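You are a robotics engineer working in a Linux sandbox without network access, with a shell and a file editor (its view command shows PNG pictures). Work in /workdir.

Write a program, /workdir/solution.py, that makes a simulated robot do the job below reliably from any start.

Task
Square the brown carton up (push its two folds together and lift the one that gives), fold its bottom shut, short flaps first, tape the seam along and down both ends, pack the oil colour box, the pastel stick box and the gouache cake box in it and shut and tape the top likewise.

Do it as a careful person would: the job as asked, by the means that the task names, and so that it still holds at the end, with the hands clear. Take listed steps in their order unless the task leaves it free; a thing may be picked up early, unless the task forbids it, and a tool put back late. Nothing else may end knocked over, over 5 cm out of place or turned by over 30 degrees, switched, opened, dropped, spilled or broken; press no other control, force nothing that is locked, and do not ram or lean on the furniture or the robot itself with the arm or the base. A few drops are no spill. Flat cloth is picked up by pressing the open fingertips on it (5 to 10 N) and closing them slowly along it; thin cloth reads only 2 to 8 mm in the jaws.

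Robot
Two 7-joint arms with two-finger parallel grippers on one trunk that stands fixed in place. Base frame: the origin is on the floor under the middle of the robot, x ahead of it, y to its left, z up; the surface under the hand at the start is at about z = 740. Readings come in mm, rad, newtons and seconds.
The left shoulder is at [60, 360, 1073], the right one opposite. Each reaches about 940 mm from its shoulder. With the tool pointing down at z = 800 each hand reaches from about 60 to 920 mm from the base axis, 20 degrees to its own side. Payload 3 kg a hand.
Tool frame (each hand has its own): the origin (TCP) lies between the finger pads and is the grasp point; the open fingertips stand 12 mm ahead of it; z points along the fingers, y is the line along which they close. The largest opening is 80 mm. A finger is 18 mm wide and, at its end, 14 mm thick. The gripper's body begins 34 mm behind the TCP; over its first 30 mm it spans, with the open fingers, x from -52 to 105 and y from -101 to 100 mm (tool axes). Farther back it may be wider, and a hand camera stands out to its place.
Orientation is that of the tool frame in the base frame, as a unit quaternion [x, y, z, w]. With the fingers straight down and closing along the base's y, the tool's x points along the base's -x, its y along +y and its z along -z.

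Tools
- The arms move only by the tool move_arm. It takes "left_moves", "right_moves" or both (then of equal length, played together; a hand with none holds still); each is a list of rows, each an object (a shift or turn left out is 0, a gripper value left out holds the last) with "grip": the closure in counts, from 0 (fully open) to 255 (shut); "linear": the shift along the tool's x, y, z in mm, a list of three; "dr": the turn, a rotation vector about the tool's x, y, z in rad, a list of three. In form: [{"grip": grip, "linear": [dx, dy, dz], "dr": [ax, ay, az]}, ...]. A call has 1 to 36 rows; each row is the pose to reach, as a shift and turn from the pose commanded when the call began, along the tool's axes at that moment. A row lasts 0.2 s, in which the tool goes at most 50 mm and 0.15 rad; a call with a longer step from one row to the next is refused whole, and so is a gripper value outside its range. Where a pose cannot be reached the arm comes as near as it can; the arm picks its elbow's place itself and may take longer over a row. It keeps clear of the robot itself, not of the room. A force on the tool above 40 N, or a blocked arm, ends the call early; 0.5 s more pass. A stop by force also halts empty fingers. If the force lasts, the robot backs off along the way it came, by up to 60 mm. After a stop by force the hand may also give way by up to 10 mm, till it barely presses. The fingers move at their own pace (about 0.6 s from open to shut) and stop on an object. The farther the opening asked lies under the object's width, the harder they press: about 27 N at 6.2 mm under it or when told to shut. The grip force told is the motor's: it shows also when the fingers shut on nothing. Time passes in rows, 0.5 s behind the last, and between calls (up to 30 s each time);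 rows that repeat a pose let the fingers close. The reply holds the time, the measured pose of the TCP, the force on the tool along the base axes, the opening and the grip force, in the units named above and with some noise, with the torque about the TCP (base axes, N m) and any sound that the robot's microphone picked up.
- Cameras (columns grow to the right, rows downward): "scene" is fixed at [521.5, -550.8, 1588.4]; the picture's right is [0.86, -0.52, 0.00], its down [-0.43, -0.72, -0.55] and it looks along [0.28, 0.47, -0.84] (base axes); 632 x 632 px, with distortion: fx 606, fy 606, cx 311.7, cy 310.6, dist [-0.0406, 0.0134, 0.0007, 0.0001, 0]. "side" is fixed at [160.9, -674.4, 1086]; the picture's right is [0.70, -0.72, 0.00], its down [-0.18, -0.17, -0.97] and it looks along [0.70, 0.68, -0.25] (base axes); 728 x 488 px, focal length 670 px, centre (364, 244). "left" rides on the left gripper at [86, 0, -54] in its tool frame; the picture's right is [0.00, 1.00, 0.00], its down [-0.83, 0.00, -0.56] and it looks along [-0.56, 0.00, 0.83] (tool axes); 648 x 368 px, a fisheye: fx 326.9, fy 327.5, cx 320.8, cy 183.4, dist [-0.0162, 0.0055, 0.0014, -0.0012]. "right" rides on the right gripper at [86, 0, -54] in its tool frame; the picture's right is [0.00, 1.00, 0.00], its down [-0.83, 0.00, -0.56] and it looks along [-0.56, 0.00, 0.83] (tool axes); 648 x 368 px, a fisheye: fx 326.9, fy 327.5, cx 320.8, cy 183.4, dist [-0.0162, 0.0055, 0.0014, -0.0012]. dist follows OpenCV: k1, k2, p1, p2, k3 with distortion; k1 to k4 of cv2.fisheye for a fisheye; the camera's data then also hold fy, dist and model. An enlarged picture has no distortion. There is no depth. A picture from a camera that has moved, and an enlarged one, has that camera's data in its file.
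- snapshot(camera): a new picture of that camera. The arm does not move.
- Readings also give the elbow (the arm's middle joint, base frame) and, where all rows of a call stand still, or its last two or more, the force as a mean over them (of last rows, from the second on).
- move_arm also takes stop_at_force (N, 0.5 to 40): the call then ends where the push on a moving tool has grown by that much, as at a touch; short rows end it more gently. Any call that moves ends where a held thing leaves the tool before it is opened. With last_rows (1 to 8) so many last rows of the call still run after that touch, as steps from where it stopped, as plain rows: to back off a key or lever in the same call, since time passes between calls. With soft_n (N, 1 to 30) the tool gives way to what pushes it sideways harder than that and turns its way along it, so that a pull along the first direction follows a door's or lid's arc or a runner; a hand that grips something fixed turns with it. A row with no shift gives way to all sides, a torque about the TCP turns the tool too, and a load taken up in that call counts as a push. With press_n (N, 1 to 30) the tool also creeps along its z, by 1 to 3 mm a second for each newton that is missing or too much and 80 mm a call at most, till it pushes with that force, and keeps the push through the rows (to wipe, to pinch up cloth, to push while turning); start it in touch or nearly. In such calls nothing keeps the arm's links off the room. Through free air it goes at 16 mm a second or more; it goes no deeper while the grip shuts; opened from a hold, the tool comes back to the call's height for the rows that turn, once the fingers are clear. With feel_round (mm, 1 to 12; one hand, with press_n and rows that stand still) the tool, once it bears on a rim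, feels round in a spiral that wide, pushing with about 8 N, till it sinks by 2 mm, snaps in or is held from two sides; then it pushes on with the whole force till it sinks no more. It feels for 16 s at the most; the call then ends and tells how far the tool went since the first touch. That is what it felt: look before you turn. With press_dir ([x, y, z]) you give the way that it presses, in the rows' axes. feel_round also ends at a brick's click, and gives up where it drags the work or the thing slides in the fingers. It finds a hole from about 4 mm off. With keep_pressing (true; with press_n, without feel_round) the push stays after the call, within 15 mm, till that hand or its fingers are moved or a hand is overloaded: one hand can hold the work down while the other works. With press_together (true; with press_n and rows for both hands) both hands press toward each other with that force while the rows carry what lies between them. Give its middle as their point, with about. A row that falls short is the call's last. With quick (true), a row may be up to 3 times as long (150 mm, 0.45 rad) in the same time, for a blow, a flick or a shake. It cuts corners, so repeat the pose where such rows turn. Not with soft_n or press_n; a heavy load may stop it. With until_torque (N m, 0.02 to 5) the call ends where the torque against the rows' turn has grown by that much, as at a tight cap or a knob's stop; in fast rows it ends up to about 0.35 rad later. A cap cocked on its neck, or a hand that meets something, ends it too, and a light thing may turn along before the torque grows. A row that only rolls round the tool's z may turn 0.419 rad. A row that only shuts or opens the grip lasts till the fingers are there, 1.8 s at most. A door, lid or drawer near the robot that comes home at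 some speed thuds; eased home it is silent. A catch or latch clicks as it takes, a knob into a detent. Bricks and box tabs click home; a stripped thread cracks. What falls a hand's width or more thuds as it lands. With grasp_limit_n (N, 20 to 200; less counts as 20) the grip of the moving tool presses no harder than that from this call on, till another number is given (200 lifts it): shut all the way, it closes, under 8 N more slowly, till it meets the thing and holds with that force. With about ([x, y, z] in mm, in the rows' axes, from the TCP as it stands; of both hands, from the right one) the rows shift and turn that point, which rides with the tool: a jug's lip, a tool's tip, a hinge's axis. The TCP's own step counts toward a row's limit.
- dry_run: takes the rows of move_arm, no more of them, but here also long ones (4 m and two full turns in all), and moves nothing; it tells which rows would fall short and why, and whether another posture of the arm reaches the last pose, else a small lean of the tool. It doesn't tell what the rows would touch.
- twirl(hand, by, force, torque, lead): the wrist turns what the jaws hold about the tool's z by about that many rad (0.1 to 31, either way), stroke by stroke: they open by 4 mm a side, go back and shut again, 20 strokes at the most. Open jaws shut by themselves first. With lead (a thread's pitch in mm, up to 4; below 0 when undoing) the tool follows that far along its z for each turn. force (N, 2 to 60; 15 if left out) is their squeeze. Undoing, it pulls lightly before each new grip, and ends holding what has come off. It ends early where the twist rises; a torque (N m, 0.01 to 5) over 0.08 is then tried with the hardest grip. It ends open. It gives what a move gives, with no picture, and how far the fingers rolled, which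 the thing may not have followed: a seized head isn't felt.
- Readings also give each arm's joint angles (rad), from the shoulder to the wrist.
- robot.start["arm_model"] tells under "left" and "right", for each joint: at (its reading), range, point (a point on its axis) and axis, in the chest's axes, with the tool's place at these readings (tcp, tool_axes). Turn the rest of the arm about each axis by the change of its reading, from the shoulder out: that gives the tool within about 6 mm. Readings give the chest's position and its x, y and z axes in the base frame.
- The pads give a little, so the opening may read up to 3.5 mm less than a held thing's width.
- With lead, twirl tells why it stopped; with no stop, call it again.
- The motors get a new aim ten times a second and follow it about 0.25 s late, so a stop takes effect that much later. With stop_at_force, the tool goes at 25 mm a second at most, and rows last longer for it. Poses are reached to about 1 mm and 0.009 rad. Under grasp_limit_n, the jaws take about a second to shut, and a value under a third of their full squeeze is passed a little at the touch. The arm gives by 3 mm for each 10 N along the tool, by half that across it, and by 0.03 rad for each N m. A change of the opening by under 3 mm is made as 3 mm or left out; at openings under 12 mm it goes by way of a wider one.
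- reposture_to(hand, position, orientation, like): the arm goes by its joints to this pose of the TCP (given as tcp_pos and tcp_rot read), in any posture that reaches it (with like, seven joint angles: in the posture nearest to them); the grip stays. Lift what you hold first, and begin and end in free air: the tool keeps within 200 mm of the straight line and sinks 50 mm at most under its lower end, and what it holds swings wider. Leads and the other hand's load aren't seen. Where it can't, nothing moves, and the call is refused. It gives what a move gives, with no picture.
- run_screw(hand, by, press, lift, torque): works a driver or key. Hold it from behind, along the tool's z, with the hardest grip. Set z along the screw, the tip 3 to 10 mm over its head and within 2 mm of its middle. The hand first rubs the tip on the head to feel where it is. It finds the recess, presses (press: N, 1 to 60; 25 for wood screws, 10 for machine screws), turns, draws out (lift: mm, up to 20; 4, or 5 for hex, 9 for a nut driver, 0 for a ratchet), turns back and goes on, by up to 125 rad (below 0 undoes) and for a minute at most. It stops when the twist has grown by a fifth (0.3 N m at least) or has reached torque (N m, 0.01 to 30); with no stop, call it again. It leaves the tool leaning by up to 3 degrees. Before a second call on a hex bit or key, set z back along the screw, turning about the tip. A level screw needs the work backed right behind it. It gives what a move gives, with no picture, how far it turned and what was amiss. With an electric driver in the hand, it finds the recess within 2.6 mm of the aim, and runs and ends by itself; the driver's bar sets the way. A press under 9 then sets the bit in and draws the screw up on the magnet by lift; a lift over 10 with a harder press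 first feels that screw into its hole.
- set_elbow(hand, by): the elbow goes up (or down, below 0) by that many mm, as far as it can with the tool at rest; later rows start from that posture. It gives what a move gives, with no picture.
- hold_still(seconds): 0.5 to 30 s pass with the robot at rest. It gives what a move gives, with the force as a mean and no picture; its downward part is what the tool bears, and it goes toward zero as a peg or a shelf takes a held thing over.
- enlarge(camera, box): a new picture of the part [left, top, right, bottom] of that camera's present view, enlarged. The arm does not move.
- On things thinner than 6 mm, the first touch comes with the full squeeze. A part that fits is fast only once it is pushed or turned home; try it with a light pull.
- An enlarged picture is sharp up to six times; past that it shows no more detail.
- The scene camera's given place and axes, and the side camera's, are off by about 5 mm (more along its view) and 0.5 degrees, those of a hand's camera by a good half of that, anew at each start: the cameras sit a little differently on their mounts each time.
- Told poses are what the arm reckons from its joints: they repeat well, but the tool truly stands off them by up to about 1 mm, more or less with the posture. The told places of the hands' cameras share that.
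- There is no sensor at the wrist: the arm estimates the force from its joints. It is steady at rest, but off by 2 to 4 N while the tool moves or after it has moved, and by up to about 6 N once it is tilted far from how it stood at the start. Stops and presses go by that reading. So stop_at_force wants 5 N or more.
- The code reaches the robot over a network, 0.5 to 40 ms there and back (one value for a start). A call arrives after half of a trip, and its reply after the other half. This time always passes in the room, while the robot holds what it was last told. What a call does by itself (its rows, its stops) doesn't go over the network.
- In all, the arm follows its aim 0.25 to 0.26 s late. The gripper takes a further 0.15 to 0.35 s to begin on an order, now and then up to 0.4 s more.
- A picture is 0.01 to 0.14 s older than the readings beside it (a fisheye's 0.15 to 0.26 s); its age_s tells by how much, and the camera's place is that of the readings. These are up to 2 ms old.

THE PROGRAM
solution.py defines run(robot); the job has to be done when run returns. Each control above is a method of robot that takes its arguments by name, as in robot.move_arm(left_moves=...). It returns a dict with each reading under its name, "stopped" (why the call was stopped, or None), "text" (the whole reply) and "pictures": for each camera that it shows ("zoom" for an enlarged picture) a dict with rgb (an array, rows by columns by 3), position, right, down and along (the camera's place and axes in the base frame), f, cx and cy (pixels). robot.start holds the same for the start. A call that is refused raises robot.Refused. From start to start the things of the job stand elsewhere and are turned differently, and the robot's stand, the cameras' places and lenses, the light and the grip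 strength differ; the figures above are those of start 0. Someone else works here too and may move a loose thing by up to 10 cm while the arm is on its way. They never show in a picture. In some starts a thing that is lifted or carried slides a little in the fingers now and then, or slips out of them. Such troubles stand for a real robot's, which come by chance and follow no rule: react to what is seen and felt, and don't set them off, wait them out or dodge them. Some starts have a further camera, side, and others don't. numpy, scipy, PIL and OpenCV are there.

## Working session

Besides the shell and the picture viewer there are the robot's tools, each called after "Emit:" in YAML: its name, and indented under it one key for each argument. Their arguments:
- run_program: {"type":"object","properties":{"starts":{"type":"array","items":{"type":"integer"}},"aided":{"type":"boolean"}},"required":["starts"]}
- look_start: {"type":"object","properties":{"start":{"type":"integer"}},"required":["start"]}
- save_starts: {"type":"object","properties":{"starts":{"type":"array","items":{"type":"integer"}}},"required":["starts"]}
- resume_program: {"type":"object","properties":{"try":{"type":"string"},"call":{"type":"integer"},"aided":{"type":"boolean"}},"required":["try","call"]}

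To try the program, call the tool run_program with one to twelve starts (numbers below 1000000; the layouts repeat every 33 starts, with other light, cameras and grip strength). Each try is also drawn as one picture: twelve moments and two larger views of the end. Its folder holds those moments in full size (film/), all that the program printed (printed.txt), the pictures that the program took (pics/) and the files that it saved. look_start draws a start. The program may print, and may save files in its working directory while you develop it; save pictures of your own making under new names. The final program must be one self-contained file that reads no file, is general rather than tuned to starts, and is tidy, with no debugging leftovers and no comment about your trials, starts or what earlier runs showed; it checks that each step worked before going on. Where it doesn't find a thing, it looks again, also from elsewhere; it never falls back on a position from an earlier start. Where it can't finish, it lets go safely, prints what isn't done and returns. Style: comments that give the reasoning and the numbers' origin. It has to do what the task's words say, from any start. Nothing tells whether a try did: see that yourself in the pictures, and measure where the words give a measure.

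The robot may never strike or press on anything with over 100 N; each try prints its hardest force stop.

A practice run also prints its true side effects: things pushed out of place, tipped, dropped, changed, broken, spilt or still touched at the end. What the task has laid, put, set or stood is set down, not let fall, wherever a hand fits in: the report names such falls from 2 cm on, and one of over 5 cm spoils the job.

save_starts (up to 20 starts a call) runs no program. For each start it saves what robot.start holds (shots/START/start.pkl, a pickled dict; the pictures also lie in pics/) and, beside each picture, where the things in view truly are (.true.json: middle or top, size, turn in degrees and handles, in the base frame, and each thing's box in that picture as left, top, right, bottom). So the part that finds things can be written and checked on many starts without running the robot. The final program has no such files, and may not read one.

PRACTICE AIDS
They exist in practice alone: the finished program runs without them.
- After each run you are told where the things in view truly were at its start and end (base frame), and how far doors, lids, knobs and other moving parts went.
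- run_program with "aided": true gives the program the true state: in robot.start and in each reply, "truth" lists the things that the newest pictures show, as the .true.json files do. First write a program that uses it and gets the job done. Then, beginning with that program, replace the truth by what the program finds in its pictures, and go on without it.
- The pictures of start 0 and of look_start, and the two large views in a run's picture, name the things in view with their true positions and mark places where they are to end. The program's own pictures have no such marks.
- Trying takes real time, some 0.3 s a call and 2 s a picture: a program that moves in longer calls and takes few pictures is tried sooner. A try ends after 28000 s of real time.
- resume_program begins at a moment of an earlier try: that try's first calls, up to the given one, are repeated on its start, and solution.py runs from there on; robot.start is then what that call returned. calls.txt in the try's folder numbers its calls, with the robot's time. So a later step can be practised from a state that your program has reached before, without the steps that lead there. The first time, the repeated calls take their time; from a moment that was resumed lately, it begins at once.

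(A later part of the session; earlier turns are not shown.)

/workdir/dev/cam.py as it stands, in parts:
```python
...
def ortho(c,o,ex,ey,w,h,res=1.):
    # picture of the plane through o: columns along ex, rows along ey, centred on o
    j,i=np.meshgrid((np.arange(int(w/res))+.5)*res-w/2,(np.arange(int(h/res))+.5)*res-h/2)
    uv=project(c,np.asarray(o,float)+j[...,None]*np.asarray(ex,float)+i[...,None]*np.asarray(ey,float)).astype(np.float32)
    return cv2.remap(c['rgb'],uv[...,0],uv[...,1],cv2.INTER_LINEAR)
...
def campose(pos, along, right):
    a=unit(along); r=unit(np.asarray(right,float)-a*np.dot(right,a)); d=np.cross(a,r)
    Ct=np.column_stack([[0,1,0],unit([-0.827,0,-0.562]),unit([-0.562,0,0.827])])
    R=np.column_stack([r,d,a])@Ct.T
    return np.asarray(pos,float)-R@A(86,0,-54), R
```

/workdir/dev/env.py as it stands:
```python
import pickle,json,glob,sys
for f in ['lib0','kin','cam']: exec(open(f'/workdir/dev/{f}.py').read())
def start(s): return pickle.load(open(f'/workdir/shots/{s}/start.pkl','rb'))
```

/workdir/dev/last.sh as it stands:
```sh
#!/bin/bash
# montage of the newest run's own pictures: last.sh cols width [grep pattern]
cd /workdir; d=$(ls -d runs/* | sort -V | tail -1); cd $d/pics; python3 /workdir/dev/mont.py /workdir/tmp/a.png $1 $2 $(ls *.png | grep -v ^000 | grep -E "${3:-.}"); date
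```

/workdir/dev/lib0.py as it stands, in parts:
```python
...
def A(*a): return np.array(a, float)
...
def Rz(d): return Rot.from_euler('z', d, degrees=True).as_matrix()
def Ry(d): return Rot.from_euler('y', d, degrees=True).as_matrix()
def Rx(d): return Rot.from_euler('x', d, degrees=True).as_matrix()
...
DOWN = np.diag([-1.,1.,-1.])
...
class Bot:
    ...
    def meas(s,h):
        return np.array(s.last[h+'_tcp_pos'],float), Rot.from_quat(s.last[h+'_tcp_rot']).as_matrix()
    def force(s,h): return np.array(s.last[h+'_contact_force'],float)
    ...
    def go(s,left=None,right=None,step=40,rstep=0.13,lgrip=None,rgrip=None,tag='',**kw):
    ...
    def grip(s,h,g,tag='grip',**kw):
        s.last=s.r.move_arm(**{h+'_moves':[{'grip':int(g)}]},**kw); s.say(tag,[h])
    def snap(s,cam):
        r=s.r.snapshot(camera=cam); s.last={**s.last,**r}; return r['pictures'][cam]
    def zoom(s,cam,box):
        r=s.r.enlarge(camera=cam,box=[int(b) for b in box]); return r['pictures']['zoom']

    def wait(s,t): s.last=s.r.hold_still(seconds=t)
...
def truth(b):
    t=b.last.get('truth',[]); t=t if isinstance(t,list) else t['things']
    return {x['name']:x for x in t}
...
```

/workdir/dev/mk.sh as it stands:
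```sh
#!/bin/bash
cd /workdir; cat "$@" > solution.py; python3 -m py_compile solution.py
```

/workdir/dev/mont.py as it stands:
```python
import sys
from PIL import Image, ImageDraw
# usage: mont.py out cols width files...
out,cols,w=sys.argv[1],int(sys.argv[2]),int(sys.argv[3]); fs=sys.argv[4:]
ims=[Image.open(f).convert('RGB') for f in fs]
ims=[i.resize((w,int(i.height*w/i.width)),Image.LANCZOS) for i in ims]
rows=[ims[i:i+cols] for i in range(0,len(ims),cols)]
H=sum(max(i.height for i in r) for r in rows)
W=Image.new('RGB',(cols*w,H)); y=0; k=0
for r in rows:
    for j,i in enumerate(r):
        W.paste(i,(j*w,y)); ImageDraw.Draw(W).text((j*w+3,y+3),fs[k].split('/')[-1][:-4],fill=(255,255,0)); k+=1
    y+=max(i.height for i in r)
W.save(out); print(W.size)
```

Emit:
resume_program:
  try: "010_start23"
  call: 20
  aided: true

```text
start 23: the program ran to its end; ended at 52 s after 12 calls; force stops 0; side effects: none; picture: runs/011_start23/film.png
truly, at the start (base frame, mm): brown carton middle [675.0, -85.0, 742.0], turned -90.0 degrees; oil colour box middle [626.0, 223.0, 755.0], turned 42.0 degrees; brown carton inside top [633.0, -85.0, 818.0], turned -90.0 degrees; pastel stick box middle [867.0, 157.0, 753.0], turned 64.0 degrees; gouache cake box middle [730.0, 188.0, 751.0], turned -84.0 degrees; brown carton back bottom flap middle [589.0, -235.0, 751.0], turned to 0.0 degrees (shut 90.0, open 0.0); brown carton front bottom flap middle [589.0, -85.0, 742.0], turned to 0.0 degrees (shut 90.0, open 0.0); brown carton back wall middle [675.0, -235.0, 751.0], turned to 178.0 degrees (shut 90.0, open 0.0); brown carton right bottom flap middle [593.0, -270.0, 744.0], turned to -0.0 degrees (shut 90.0, open 0.0); brown carton left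 bottom flap middle [593.0, -50.0, 748.0], turned to 0.0 degrees (shut 90.0, open 0.0); brown carton right wall middle [675.0, -270.0, 744.0], turned to 2.0 degrees (shut 90.0, open 0.0); brown carton left wall middle [675.0, -50.0, 748.0], turned to 2.0 degrees (shut 90.0, open 0.0); brown carton back top flap middle [761.0, -235.0, 751.0], turned to 0.0 degrees (shut 90.0, open 0.0); brown carton front top flap middle [761.0, -85.0, 742.0], turned to 0.0 degrees (shut 90.0, open 0.0); brown carton right top flap middle [757.0, -270.0, 744.0], turned to -0.0 degrees (shut 90.0, open 0.0); brown carton left top flap middle [757.0, -50.0, 748.0], turned to 0.0 degrees (shut 90.0, open 0.0)
truly, at the end (base frame, mm): brown carton middle [674.0, -60.0, 742.0], turned -90.0 degrees; oil colour box middle [626.0, 223.0, 755.0], turned 42.0 degrees; brown carton inside top [632.0, -60.0, 818.0], turned -90.0 degrees; pastel stick box middle [867.0, 157.0, 753.0], turned 64.0 degrees; gouache cake box middle [730.0, 188.0, 751.0], turned -84.0 degrees; brown carton left wall middle [673.0, -25.0, 751.0], turned to 4.0 degrees (shut 90.0, open 0.0); brown carton left top flap middle [756.0, -24.0, 751.0], turned to 0.1 degrees (shut 90.0, open 0.0); brown carton left bottom flap middle [591.0, -25.0, 751.0], turned to 0.1 degrees (shut 90.0, open 0.0); red tape gun middle [704.0, -466.0, 769.0], turned 10.0 degrees; brown carton front top flap middle [760.0, -60.0, 742.0], turned to 0.0 degrees (shut 90.0, open 0.0); brown carton front bottom flap middle [587.0, -60.0, 742.0], turned to 0.0 degrees (shut 90.0, open 0.0); brown carton right wall middle [675.0, -245.0, 747.0], turned to 4.0 degrees (shut 90.0, open 0.0); brown carton back wall middle [674.0, -210.0, 756.0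], turned to 176.0 degrees (shut 90.0, open 0.0); brown carton right top flap middle [757.0, -244.0, 747.0], turned to 0.0 degrees (shut 90.0, open 0.0); brown carton right bottom flap middle [592.0, -245.0, 747.0], turned to 0.0 degrees (shut 90.0, open 0.0); brown carton back top flap middle [761.0, -209.0, 756.0], turned to 0.0 degrees (shut 90.0, open 0.0)
truly, parts that move: brown carton back bottom flap turns from 90 (shut) to 0 (open) degrees: 0 at the start, 0 to 0 on the way, 0 at the end; brown carton front bottom flap turns from 90 (shut) to 0 (open) degrees: 0 at the start, 0 to 0 on the way, 0 at the end; brown carton back wall turns from 90 (shut) to 0 (open) degrees: 178 at the start, 86.1 to 178 on the way, 176 at the end; brown carton right bottom flap turns from 90 (shut) to 0 (open) degrees: -0 at the start, -0 to -0 on the way, 0 at the end; brown carton left bottom flap turns from 90 (shut) to 0 (open) degrees: 0 at the start, 0 to 0.1 on the way, 0.1 at the end; brown carton right wall turns from 90 (shut) to 0 (open) degrees: 2 at the start, 2 to 93.9 on the way, 4 at the end; brown carton left wall turns from 90 (shut) to 0 (open) degrees: 2 at the start, 2 to 93.9 on the way, 4 at the end; brown carton back top flap turns from 90 (shut) to 0 (open) degrees: 0 at the start, 0 to 0 on the way, 0 at the end
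  10 33 Lp[674.3  30.5 791.2] F[0.  0.9 0.4] Rp[ 675.6 -331.2  829.6] F[-0.3  0.8  0.3] C[674.0, -88.0, 759.0] t9 rw43.7 
  2 41 Lp[675.9  33.1 764.5] F[-1.7 -0.2  7.9] Rp[ 675.2 -319.   847.3] F[1.2 0.1 0.3] C[674.0, -80.0, 742.0] t0 rw36.5 
  0 38 Lp[675.7  30.6 759.5] F[ 1.1 -4.8 10.5] Rp[ 674.8 -323.8  840.8] F[1.4 1.4 2.9] C[674.0, -79.0, 742.0] t0 rw2.7 
  0 34 Lp[675.7  30.9 759.3] F[ 0.7 -3.7 11.5] Rp[ 675.3 -330.   832.4] F[0.5 2.1 3.5] C[674.0, -78.0, 742.0] t0 rw2.0 
  0 30 Lp[675.7  31.  759.3] F[-0.4 -2.6 12. ] Rp[ 675.1 -335.3  823.5] F[1.1 2.4 3.6] C[674.0, -78.0, 742.0] t0 rw2.0 
  0 26 Lp[675.7  31.  759.3] F[ 0.1 -2.9 11.5] Rp[ 675.  -340.9  813.9] F[0.8 3.  3.2] C[674.0, -78.0, 742.0] t0 rw2.0 
  0 22 Lp[675.7  31.1 759.3] F[-0.2 -2.6 11.8] Rp[ 674.8 -345.3  804.4] F[0.1 2.9 4.1] C[674.0, -78.0, 742.0] t0 rw2.0 
  0 18 Lp[675.9  31.2 759.4] F[-0.1 -2.5 11.8] Rp[ 674.7 -348.8  795.1] F[0.  3.2 2.9] C[674.0, -78.0, 742.0] t0 rw2.0 
   Lp[675.1  53.7 902.7] F[ 0.8 -0.4  0.7] Rp[ 675.3 -368.7  944.4] F[1.8 2.2 1.9] C[674.0, -60.0, 742.0] t0 rw4.0 
   Lp[675.1  53.4 903.2] F[0.6 0.1 1.1] Rp[ 675.4 -368.5  944.8] F[1.6 2.1 2.6] C[674.0, -60.0, 742.0] t0 rw4.0
```

```bash
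cd /workdir
cat > dev/e1.py <<'E'
def gs(b,tag):
    T=truth(b); g=T.get('red tape gun',{}); p,R=b.meas('right')
    rel=R.T@(np.array(g['centre'])-p) if g else None
    print(f" {tag} p{p} F{b.force('right')} M{np.round(b.last['right_moment'],2).tolist()} o{b.last['right_opening']} g{b.last['right_grasp_force']} rel{rel} t{g.get('tilt')}", (b.last['stopped'] or '')[:70], [l for l in b.last['text'].split('\n') if not l.startswith(('t:','left','right_','right joints','chest','stopped'))] or '')
def run(robot):
    b=Bot(robot)
    g0=A(704,-466,769); G=Rz(10); gp=A(-55,-17,0)
    p=g0+G@gp; R=G@DOWN
    b.go(right=[(p+A(0,0,80),R)],left=[(A(650,-40,850),Rx(-30)@Rz(-90)@DOWN)],lgrip=150,tag=None)
    b.go(right=[(p,R)],left=[(A(650,-60,759),Rx(-30)@Rz(-90)@DOWN)],step=15,tag=None); b.snap('right'); gs(b,'at')
    b.grip('right',255); gs(b,'shut')
    b.go(right=[(p+A(0,0,100),R)],step=15,tag=None); gs(b,'lift'); b.snap('right')
    ro=A(140.5,-51,0)-gp
    def at(x,z,th,y=-235):
        G=Ry(th)@Rx(90); return A(x,y,z)-G@ro, G@DOWN
    b.go(right=[at(800,900,20,-330),at(770,800,70)],step=25,rstep=0.1,tag=None); gs(b,'over'); b.snap('right')
    for z in (768,764,762):
        b.go(right=[at(770,z,70)],step=8,tag=None); gs(b,f'z{z}')
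    b.snap('side')
    for x in (760,740,700,660):
        b.go(right=[at(x,762,70)],step=6,tag=None); gs(b,f'x{x}')
    b.snap('left'); b.snap('side'); b.snap('right')
    b.go(right=[at(640,790,70)],step=6,tag=None); gs(b,'up'); b.snap('left')
    for th in (90,110,125):
        b.go(right=[at(640,790,th)],step=15,rstep=0.06,tag=None); gs(b,f'th{th}'); 
    b.snap('left')
    b.go(right=[at(620,830,125)],step=6,tag=None); gs(b,'up'); b.snap('left'); b.snap('side')
E
dev/mk.sh dev/lib0.py dev/kin.py dev/cam.py dev/e1.py
```

```text
(no output)
```

Emit:
run_program:
  starts: [23]
  aided: true

```text
start 23: the program ran to its end; ended at 32 s after 28 calls; force stops 0; side effects: cp carton left is still touched; cp carton left bottom is still touched; cp gun is still touched; picture: runs/012_start23/film.png
truly, at the start (base frame, mm): brown carton middle [675.0, -85.0, 742.0], turned -90.0 degrees; oil colour box middle [626.0, 223.0, 755.0], turned 42.0 degrees; brown carton inside top [633.0, -85.0, 818.0], turned -90.0 degrees; pastel stick box middle [867.0, 157.0, 753.0], turned 64.0 degrees; gouache cake box middle [730.0, 188.0, 751.0], turned -84.0 degrees; brown carton back bottom flap middle [589.0, -235.0, 751.0], turned to 0.0 degrees (shut 90.0, open 0.0); brown carton front bottom flap middle [589.0, -85.0, 742.0], turned to 0.0 degrees (shut 90.0, open 0.0); brown carton back wall middle [675.0, -235.0, 751.0], turned to 178.0 degrees (shut 90.0, open 0.0); brown carton right bottom flap middle [593.0, -270.0, 744.0], turned to -0.0 degrees (shut 90.0, open 0.0); brown carton left bottom flap middle [593.0, -50.0, 748.0], turned to 0.0 degrees (shut 90.0, open 0.0); brown carton right wall middle [675.0, -270.0, 744.0], turned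 to 2.0 degrees (shut 90.0, open 0.0); brown carton left wall middle [675.0, -50.0, 748.0], turned to 2.0 degrees (shut 90.0, open 0.0); brown carton back top flap middle [761.0, -235.0, 751.0], turned to 0.0 degrees (shut 90.0, open 0.0); brown carton front top flap middle [761.0, -85.0, 742.0], turned to 0.0 degrees (shut 90.0, open 0.0); brown carton right top flap middle [757.0, -270.0, 744.0], turned to -0.0 degrees (shut 90.0, open 0.0); brown carton left top flap middle [757.0, -50.0, 748.0], turned to 0.0 degrees (shut 90.0, open 0.0)
truly, at the end (base frame, mm): brown carton middle [677.0, -87.0, 742.0], turned -90.0 degrees; oil colour box middle [626.0, 223.0, 755.0], turned 42.0 degrees; brown carton inside top [634.0, -87.0, 818.0], turned -90.0 degrees; pastel stick box middle [867.0, 157.0, 753.0], turned 64.0 degrees; gouache cake box middle [730.0, 188.0, 751.0], turned -84.0 degrees; brown carton left wall middle [677.0, -52.0, 748.0], turned to 2.0 degrees (shut 90.0, open 0.0); brown carton left bottom flap middle [594.0, -52.0, 748.0], turned to 0.1 degrees (shut 90.0, open 0.0); brown carton front bottom flap middle [590.0, -87.0, 742.0], turned to 0.0 degrees (shut 90.0, open 0.0); red tape gun middle [743.0, -234.0, 916.0], turned -180.0 degrees; brown carton left top flap middle [759.0, -52.0, 748.0], turned to 0.0 degrees (shut 90.0, open 0.0); brown carton front top flap middle [763.0, -87.0, 742.0], turned to 0.0 degrees (shut 90.0, open 0.0); brown carton back wall middle [677.0, -237.0, 751.0], turned to 178.0 degrees (shut 90.0, open 0.0); brown carton back bottom flap middle [590.0, -237.0, 751.0], turned to 0.0 degrees (shut 90.0, open 0.0); brown carton back top flap middle [763.0, -237.0, 751.0], turned to 0.5 degrees (shut 90.0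, open 0.0); brown carton right wall middle [677.0, -272.0, 744.0], turned to 2.0 degrees (shut 90.0, open 0.0); brown carton right bottom flap middle [594.0, -272.0, 744.0], turned to -0.0 degrees (shut 90.0, open 0.0)
truly, parts that move: brown carton back bottom flap turns from 90 (shut) to 0 (open) degrees: 0 at the start, 0 to 0 on the way, 0 at the end; brown carton front bottom flap turns from 90 (shut) to 0 (open) degrees: 0 at the start, 0 to 0 on the way, 0 at the end; brown carton back wall turns from 90 (shut) to 0 (open) degrees: 178 at the start, 178 to 178 on the way, 178 at the end; brown carton right bottom flap turns from 90 (shut) to 0 (open) degrees: -0 at the start, -0 to -0 on the way, -0 at the end; brown carton left bottom flap turns from 90 (shut) to 0 (open) degrees: 0 at the start, 0 to 0.1 on the way, 0.1 at the end; brown carton right wall turns from 90 (shut) to 0 (open) degrees: 2 at the start, 2 to 2 on the way, 2 at the end; brown carton left wall turns from 90 (shut) to 0 (open) degrees: 2 at the start, 2 to 2 on the way, 2 at the end; brown carton back top flap turns from 90 (shut) to 0 (open) degrees: 0 at the start, 0 to 0.5 on the way, 0.5 at the end
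 at p[ 653.1 -492.1  769.6] F[0.6 1.8 1.2] M[-0.26, 0.1, 0.06] o80.2 g0.0 rel[-54.6  17.    0.5] t0  ['taken']
[6.6] grip | r p[ 652.8 -492.1  769.7] e[0.  0.2 0.7] a0.2 F[0.9 3.  3.9] o22.0
 shut p[ 652.8 -492.1  769.7] F[0.9 3.  3.9] M[-0.46, 0.23, -0.06] o22.0 g42.7 rel[-54.9  16.9   0.6] t0  
 lift p[ 652.  -492.4  868.6] F[ 0.2  1.3 -2.4] M[-0.24, 0.33, 0.02] o22.0 g43.3 rel[-54.8  17.3   1.1] t0  
 over p[ 735.6 -235.3  995.6] F[-1.1 -1.2 -1.1] M[-0.36, 0.23, 0.36] o22.0 g43.2 rel[-54.1  17.7   1.1] t90  
 z768 p[ 735.4 -235.6  963.3] F[ 1.5 -0.7 -1.8] M[-0.07, 0.35, 0.64] o22.0 g42.9 rel[-53.8  18.3   1.5] t90  
 z764 p[ 734.7 -235.5  959.3] F[ 2.5 -0.6 -1.2] M[-0.2, 0.33, 0.74] o22.0 g42.5 rel[-53.7  18.    1.4] t90  
 z762 p[ 734.7 -235.2  958.5] F[ 2.4 -0.4  2.3] M[-0.16, 0.22, 0.78] o22.0 g43.2 rel[-53.9  17.9   1.1] t90  
 x760 p[ 725.2 -234.9  958.3] F[ 4.8 -0.7  3.7] M[0.05, 0.12, 0.82] o22.0 g43.3 rel[-54.1  17.9   1. ] t90  
 x740 p[ 705.  -234.9  958.6] F[ 5.3 -0.4  5.8] M[-0.09, -0.12, 0.98] o22.0 g43.4 rel[-53.5  18.3   1.9] t90  
 x700 p[ 664.9 -234.9  958.7] F[ 3.8 -1.   6.7] M[-0.26, -0.04, 0.84] o22.0 g43.4 rel[-53.6  18.3   1.9] t90  
 x660 p[ 625.  -234.8  958.9] F[3.  0.7 7.1] M[-0.35, -0.12, 0.77] o22.0 g43.2 rel[-53.8  18.2   0.8] t90  
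 up p[ 605.6 -235.2  985.1] F[ 1.4  0.3 -2.9] M[0.02, 0.36, 0.54] o22.0 g42.8 rel[-53.6  18.1   1.1] t90  
 th90 p[ 673.8 -235.2  985.4] F[ 1.2 -1.1 -0.5] M[-0.4, 0.26, 0.61] o22.0 g43.3 rel[-53.5  18.    1.3] t90  
 th110 p[ 738.8 -234.9  961.5] F[1.1 0.1 0.6] M[-0.44, 0.05, 0.66] o22.0 g42.6 rel[-53.8  17.4   1.7] t90  
 th125 p[ 779.2 -234.7  930.3] F[ 2.4 -0.9 -0.1] M[-0.34, -0.01, 0.76] o22.0 g43.3 rel[-53.   17.2   1.6] t90  
 up p[ 759.5 -234.9  970.1] F[ 2.5 -1.3 -0.7] M[-0.22, 0.04, 0.73] o22.0 g42.9 rel[-53.8  17.5   1. ] t90
```

```bash
cd /workdir; dev/last.sh 3 520
```

```text
(1560, 1286)
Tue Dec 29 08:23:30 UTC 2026
```

View /workdir/tmp/a.png

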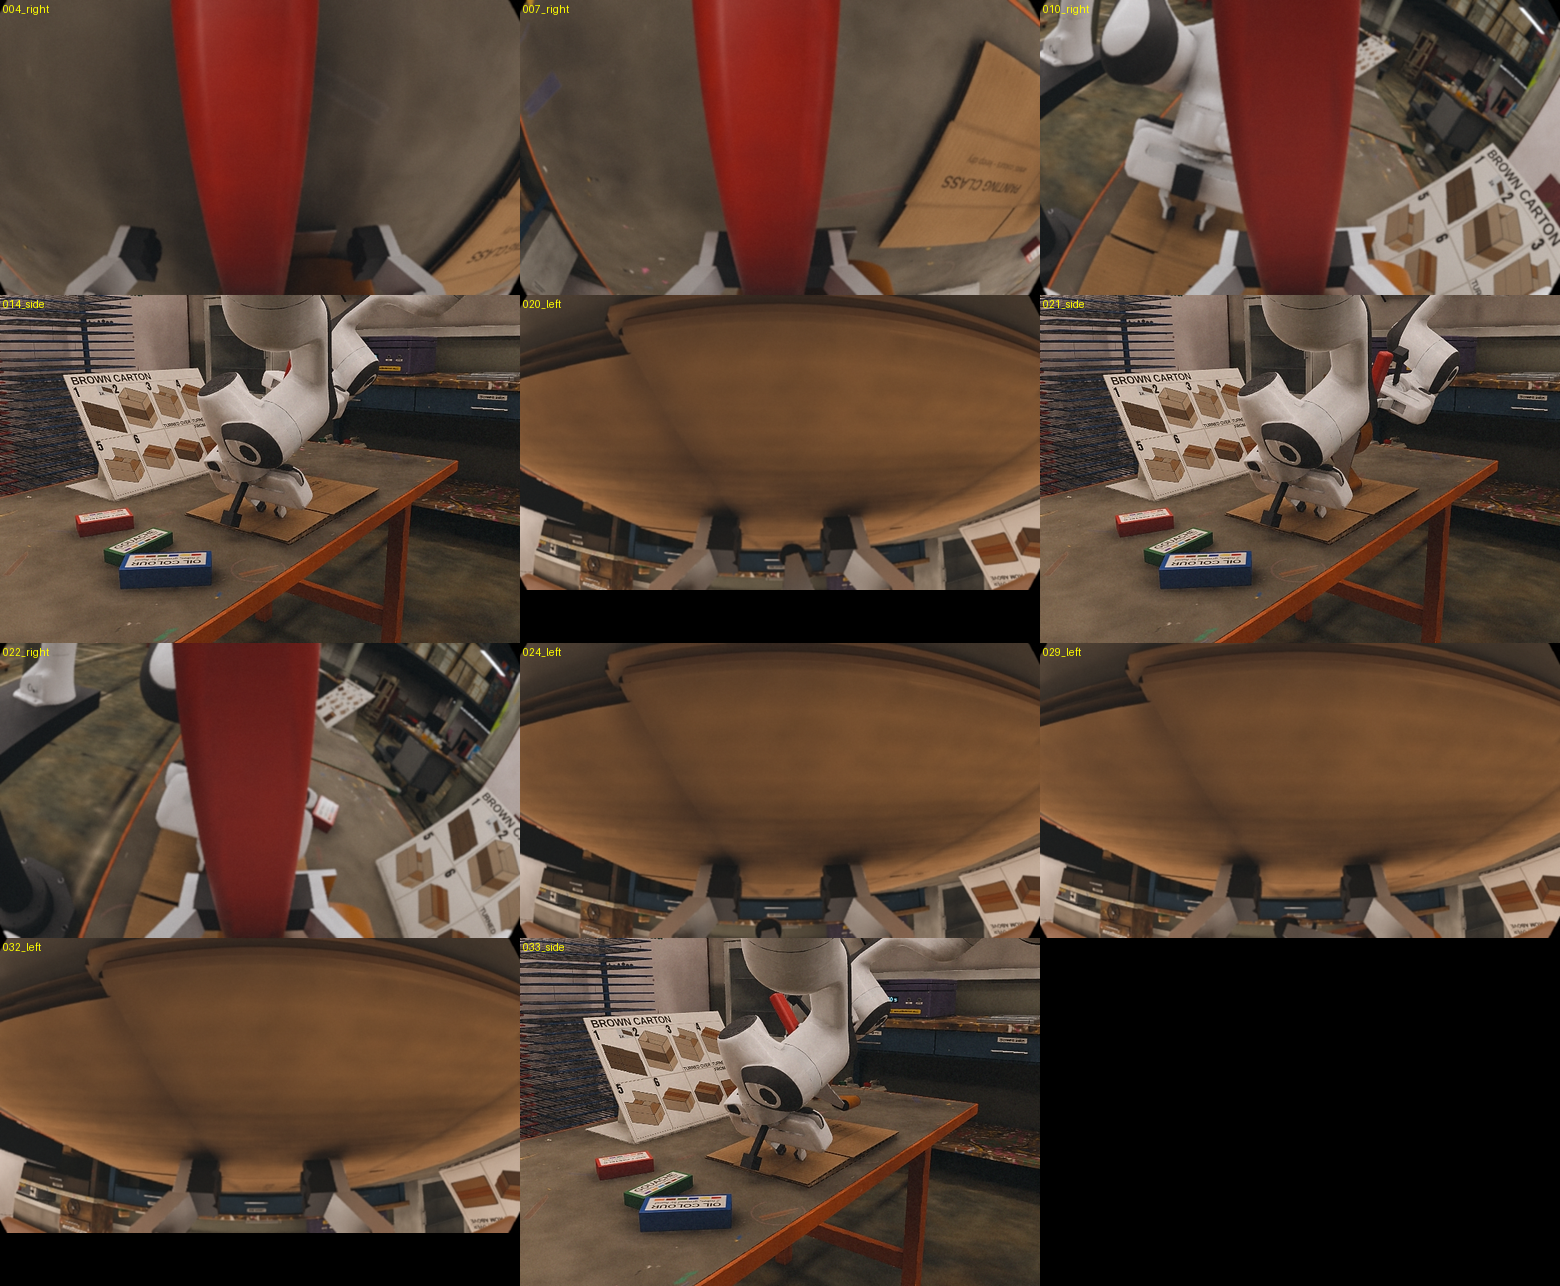

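```bash
cd /workdir; python3 -c "
from PIL import Image
im=Image.open('runs/012_start23/film.png'); print(im.size)
print(Image.open('runs/012_start23/film/11_32s.png').size)
"; ls runs/012_start23/film; python3 dev/mont.py tmp/a.png 2 632 runs/012_start23/film/11*.png runs/012_start23/film/08*.png
```

```text
(1280, 1000)
(640, 400)
00_0s.png
01_5s.png
02_5s.png
03_14s.png
04_14s.png
05_21s.png
06_21s.png
07_27s.png
08_27s.png
09_32s.png
10_32s.png
11_32s.png
(1264, 395)
```

View /workdir/runs/012_start23/film.png

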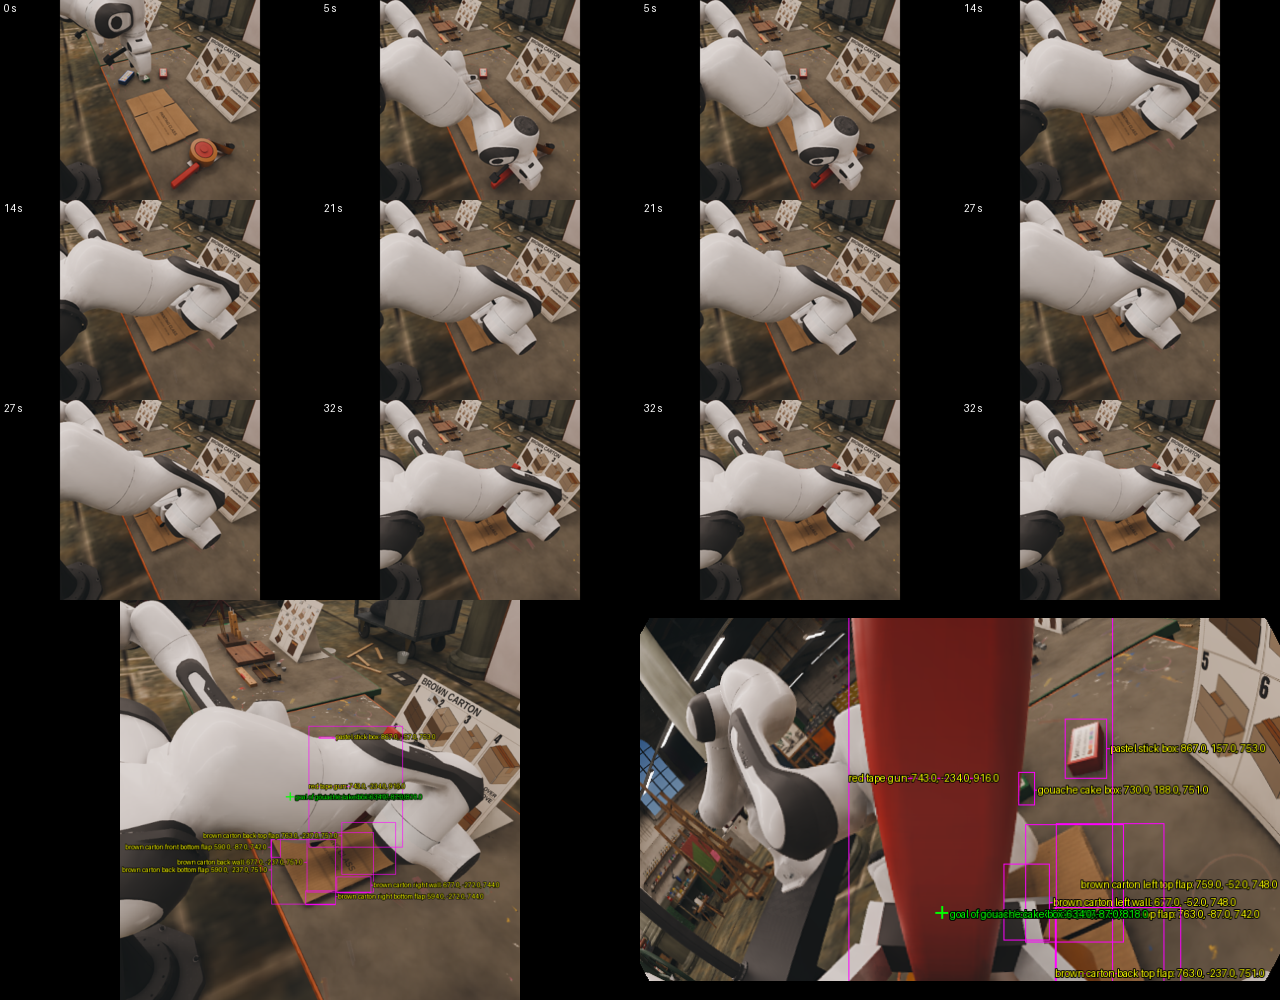

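```bash
cd /workdir; python3 - <<'E'
s=open('dev/e1.py').read()
gs=s[:s.index('def run')]
open('dev/lib0.py','a').write(gs)
open('dev/e1.py','w').write('''
def run(robot):
    b=Bot(robot); b.snap('right')
    ro=A(140.5,-51,0)-A(-54,-17.5,0)
    def at(x,z,th,y=-235):
        G=Ry(th)@Rx(90); return A(x,y,z)-G@ro, G@DOWN
    b.go(left=[(A(650,-60,850),None),campose((620,20,900),(60,-255,-130),(1,0,0))],right=[at(780,800,45)],tag=None)
    b.snap('left')
    b.go(right=[at(780,770,45)],step=8,tag=None)
    for z in (762,758,754):
        b.go(right=[at(780,z,45)],step=4,tag=None); gs(b,f'z{z}')
    b.wait(1.5)
    for x in (770,740,700,660):
        b.go(right=[at(x,754,45)],step=6,tag=None); gs(b,f'x{x}')
    b.zoom('left',[174,64,474,304])
    b.go(right=[at(650,800,45)],step=6,tag=None); gs(b,'up'); b.zoom('left',[174,64,474,304])
''')
E
dev/mk.sh dev/lib0.py dev/kin.py dev/cam.py dev/e1.py
```

```text
(no output)
```

Emit:
resume_program:
  try: "012_start23"
  call: 7
  aided: true

```text
start 23: the program ran to its end; ended at 30 s after 15 calls; force stops 0; side effects: cp gun is still touched; picture: runs/013_start23/film.png
truly, at the start (base frame, mm): brown carton middle [675.0, -85.0, 742.0], turned -90.0 degrees; oil colour box middle [626.0, 223.0, 755.0], turned 42.0 degrees; brown carton inside top [633.0, -85.0, 818.0], turned -90.0 degrees; pastel stick box middle [867.0, 157.0, 753.0], turned 64.0 degrees; gouache cake box middle [730.0, 188.0, 751.0], turned -84.0 degrees; brown carton back bottom flap middle [589.0, -235.0, 751.0], turned to 0.0 degrees (shut 90.0, open 0.0); brown carton front bottom flap middle [589.0, -85.0, 742.0], turned to 0.0 degrees (shut 90.0, open 0.0); brown carton back wall middle [675.0, -235.0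, 751.0], turned to 178.0 degrees (shut 90.0, open 0.0); brown carton right bottom flap middle [593.0, -270.0, 744.0], turned to -0.0 degrees (shut 90.0, open 0.0); brown carton left bottom flap middle [593.0, -50.0, 748.0], turned to 0.0 degrees (shut 90.0, open 0.0); brown carton right wall middle [675.0, -270.0, 744.0], turned to 2.0 degrees (shut 90.0, open 0.0); brown carton left wall middle [675.0, -50.0, 748.0], turned to 2.0 degrees (shut 90.0, open 0.0); brown carton back top flap middle [761.0, -235.0, 751.0], turned to 0.0 degrees (shut 90.0, open 0.0); brown carton front top flap middle [761.0, -85.0, 742.0], turned to 0.0 degrees (shut 90.0, open 0.0); brown carton right top flap middle [757.0, -270.0, 744.0], turned to -0.0 degrees (shut 90.0, open 0.0); brown carton left top flap middle [757.0, -50.0, 748.0], turned to 0.0 degrees (shut 90.0, open 0.0)
truly, at the end (base frame, mm): brown carton middle [676.0, -86.0, 742.0], turned -90.0 degrees; oil colour box middle [626.0, 223.0, 755.0], turned 42.0 degrees; brown carton inside top [634.0, -86.0, 818.0], turned -90.0 degrees; pastel stick box middle [867.0, 157.0, 753.0], turned 64.0 degrees; gouache cake box middle [730.0, 188.0, 751.0], turned -84.0 degrees; red tape gun middle [586.0, -234.0, 936.0], turned 0.0 degrees; brown carton left wall middle [676.0, -51.0, 748.0], turned to 2.0 degrees (shut 90.0, open 0.0); brown carton left bottom flap middle [594.0, -51.0, 748.0], turned to 0.1 degrees (shut 90.0, open 0.0); brown carton front bottom flap middle [590.0, -86.0, 742.0], turned to 0.0 degrees (shut 90.0, open 0.0); brown carton left top flap middle [758.0, -51.0, 748.0], turned to -0.0 degrees (shut 90.0, open 0.0); brown carton front top flap middle [762.0, -86.0, 742.0], turned to 0.0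 degrees (shut 90.0, open 0.0); brown carton back wall middle [676.0, -236.0, 751.0], turned to 178.0 degrees (shut 90.0, open 0.0); brown carton back bottom flap middle [590.0, -236.0, 751.0], turned to 0.0 degrees (shut 90.0, open 0.0); brown carton right bottom flap middle [594.0, -271.0, 744.0], turned to 0.0 degrees (shut 90.0, open 0.0); brown carton back top flap middle [762.0, -236.0, 751.0], turned to 0.4 degrees (shut 90.0, open 0.0); brown carton right wall middle [676.0, -272.0, 744.0], turned to 2.0 degrees (shut 90.0, open 0.0)
truly, parts that move: brown carton back bottom flap turns from 90 (shut) to 0 (open) degrees: 0 at the start, 0 to 0 on the way, 0 at the end; brown carton front bottom flap turns from 90 (shut) to 0 (open) degrees: 0 at the start, 0 to 0 on the way, 0 at the end; brown carton back wall turns from 90 (shut) to 0 (open) degrees: 178 at the start, 178 to 178 on the way, 178 at the end; brown carton right bottom flap turns from 90 (shut) to 0 (open) degrees: -0 at the start, -0 to -0 on the way, 0 at the end; brown carton left bottom flap turns from 90 (shut) to 0 (open) degrees: 0 at the start, 0 to 0.1 on the way, 0.1 at the end; brown carton right wall turns from 90 (shut) to 0 (open) degrees: 2 at the start, 2 to 2 on the way, 2 at the end; brown carton left wall turns from 90 (shut) to 0 (open) degrees: 2 at the start, 2 to 2 on the way, 2 at the end; brown carton back top flap turns from 90 (shut) to 0 (open) degrees: 0 at the start, 0 to 0.5 on the way, 0.4 at the end
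 z762 p[ 665.7 -235.3  923.7] F[ 1.1 -1.3  1.6] M[-0.18, 0.16, 0.53] o22.0 g42.9 rel[-53.8  18.6   1.5] t90  
 z758 p[ 665.9 -235.1  921.6] F[ 1.7 -0.8  6.7] M[-0.18, -0.33, 0.7] o22.0 g42.9 rel[-54.6  18.2   1.3] t90  
 z754 p[ 666.3 -234.9  919.2] F[ 1.4 -1.   9.5] M[-0.18, -0.71, 0.71] o22.0 g42.9 rel[-53.6  18.3   1. ] t90  
 x770 p[ 656.1 -235.   918.7] F[ 3.9 -0.1  8.3] M[0.05, -0.94, 0.82] o22.0 g42.8 rel[-53.5  18.6   1.3] t90  
 x740 p[ 627.3 -234.7  919. ] F[3.8 0.2 8.4] M[-0.07, -1.05, 0.71] o22.0 g43.1 rel[-53.6  18.2   1. ] t90  
 x700 p[ 586.5 -234.6  919.1] F[4.6 0.3 8.5] M[0.01, -0.84, 0.84] o22.0 g43.0 rel[-54.3  18.6   0.9] t90  
 x660 p[ 546.4 -234.4  918.6] F[ 5.1 -0.1  8.5] M[-0.15, -0.8, 0.84] o22.0 g42.9 rel[-54.   19.    0.9] t90  
 up p[ 535.6 -234.6  961.7] F[ 2.8  0.2 -1.8] M[-0.13, 0.32, 0.79] o22.0 g42.4 rel[-53.6  17.9   1. ] t90
```

```bash
cd /workdir; dev/last.sh 2 520 zoom
```

```text
(1040, 520)
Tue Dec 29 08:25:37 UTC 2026
```

View /workdir/tmp/a.png

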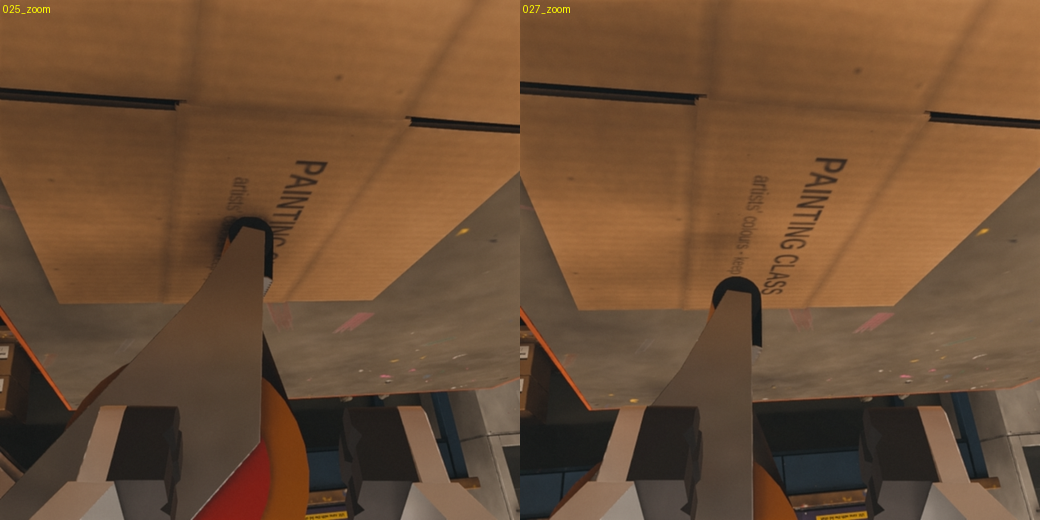

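```bash
cd /workdir
cat > tmp/t.py <<'E'
exec(open('/workdir/dev/env.py').read())
ims=[]
for s in (0,4,6,9,12,15,19,29):
    S=start(s); c=S['pictures']['scene']
    im=ortho(c,(800,0,740),(0,-1,0),(-1,0,0),1500,800,2.0)
    for y in range(-700,701,100):
        cv2.line(im,(int((750-y)/2),0),(int((750-y)/2),400),(0,255,255) if y==0 else (80,120,120),1); cv2.putText(im,str(y),(int((750-y)/2),395),0,.35,(255,255,0))
    for x in range(400,1201,100):
        cv2.line(im,(0,int((1200-x)/2)),(750,int((1200-x)/2)),(80,120,120),1); cv2.putText(im,str(x),(0,int((1200-x)/2)),0,.35,(255,255,0))
    cv2.putText(im,str(s),(700,30),0,1,(255,255,0),2)
    ims.append(im)
Image.fromarray(np.vstack([np.hstack(ims[i:i+2]) for i in range(0,8,2)])).save('tmp/a.png')
E
python3 tmp/t.py
```

```text
(no output)
```

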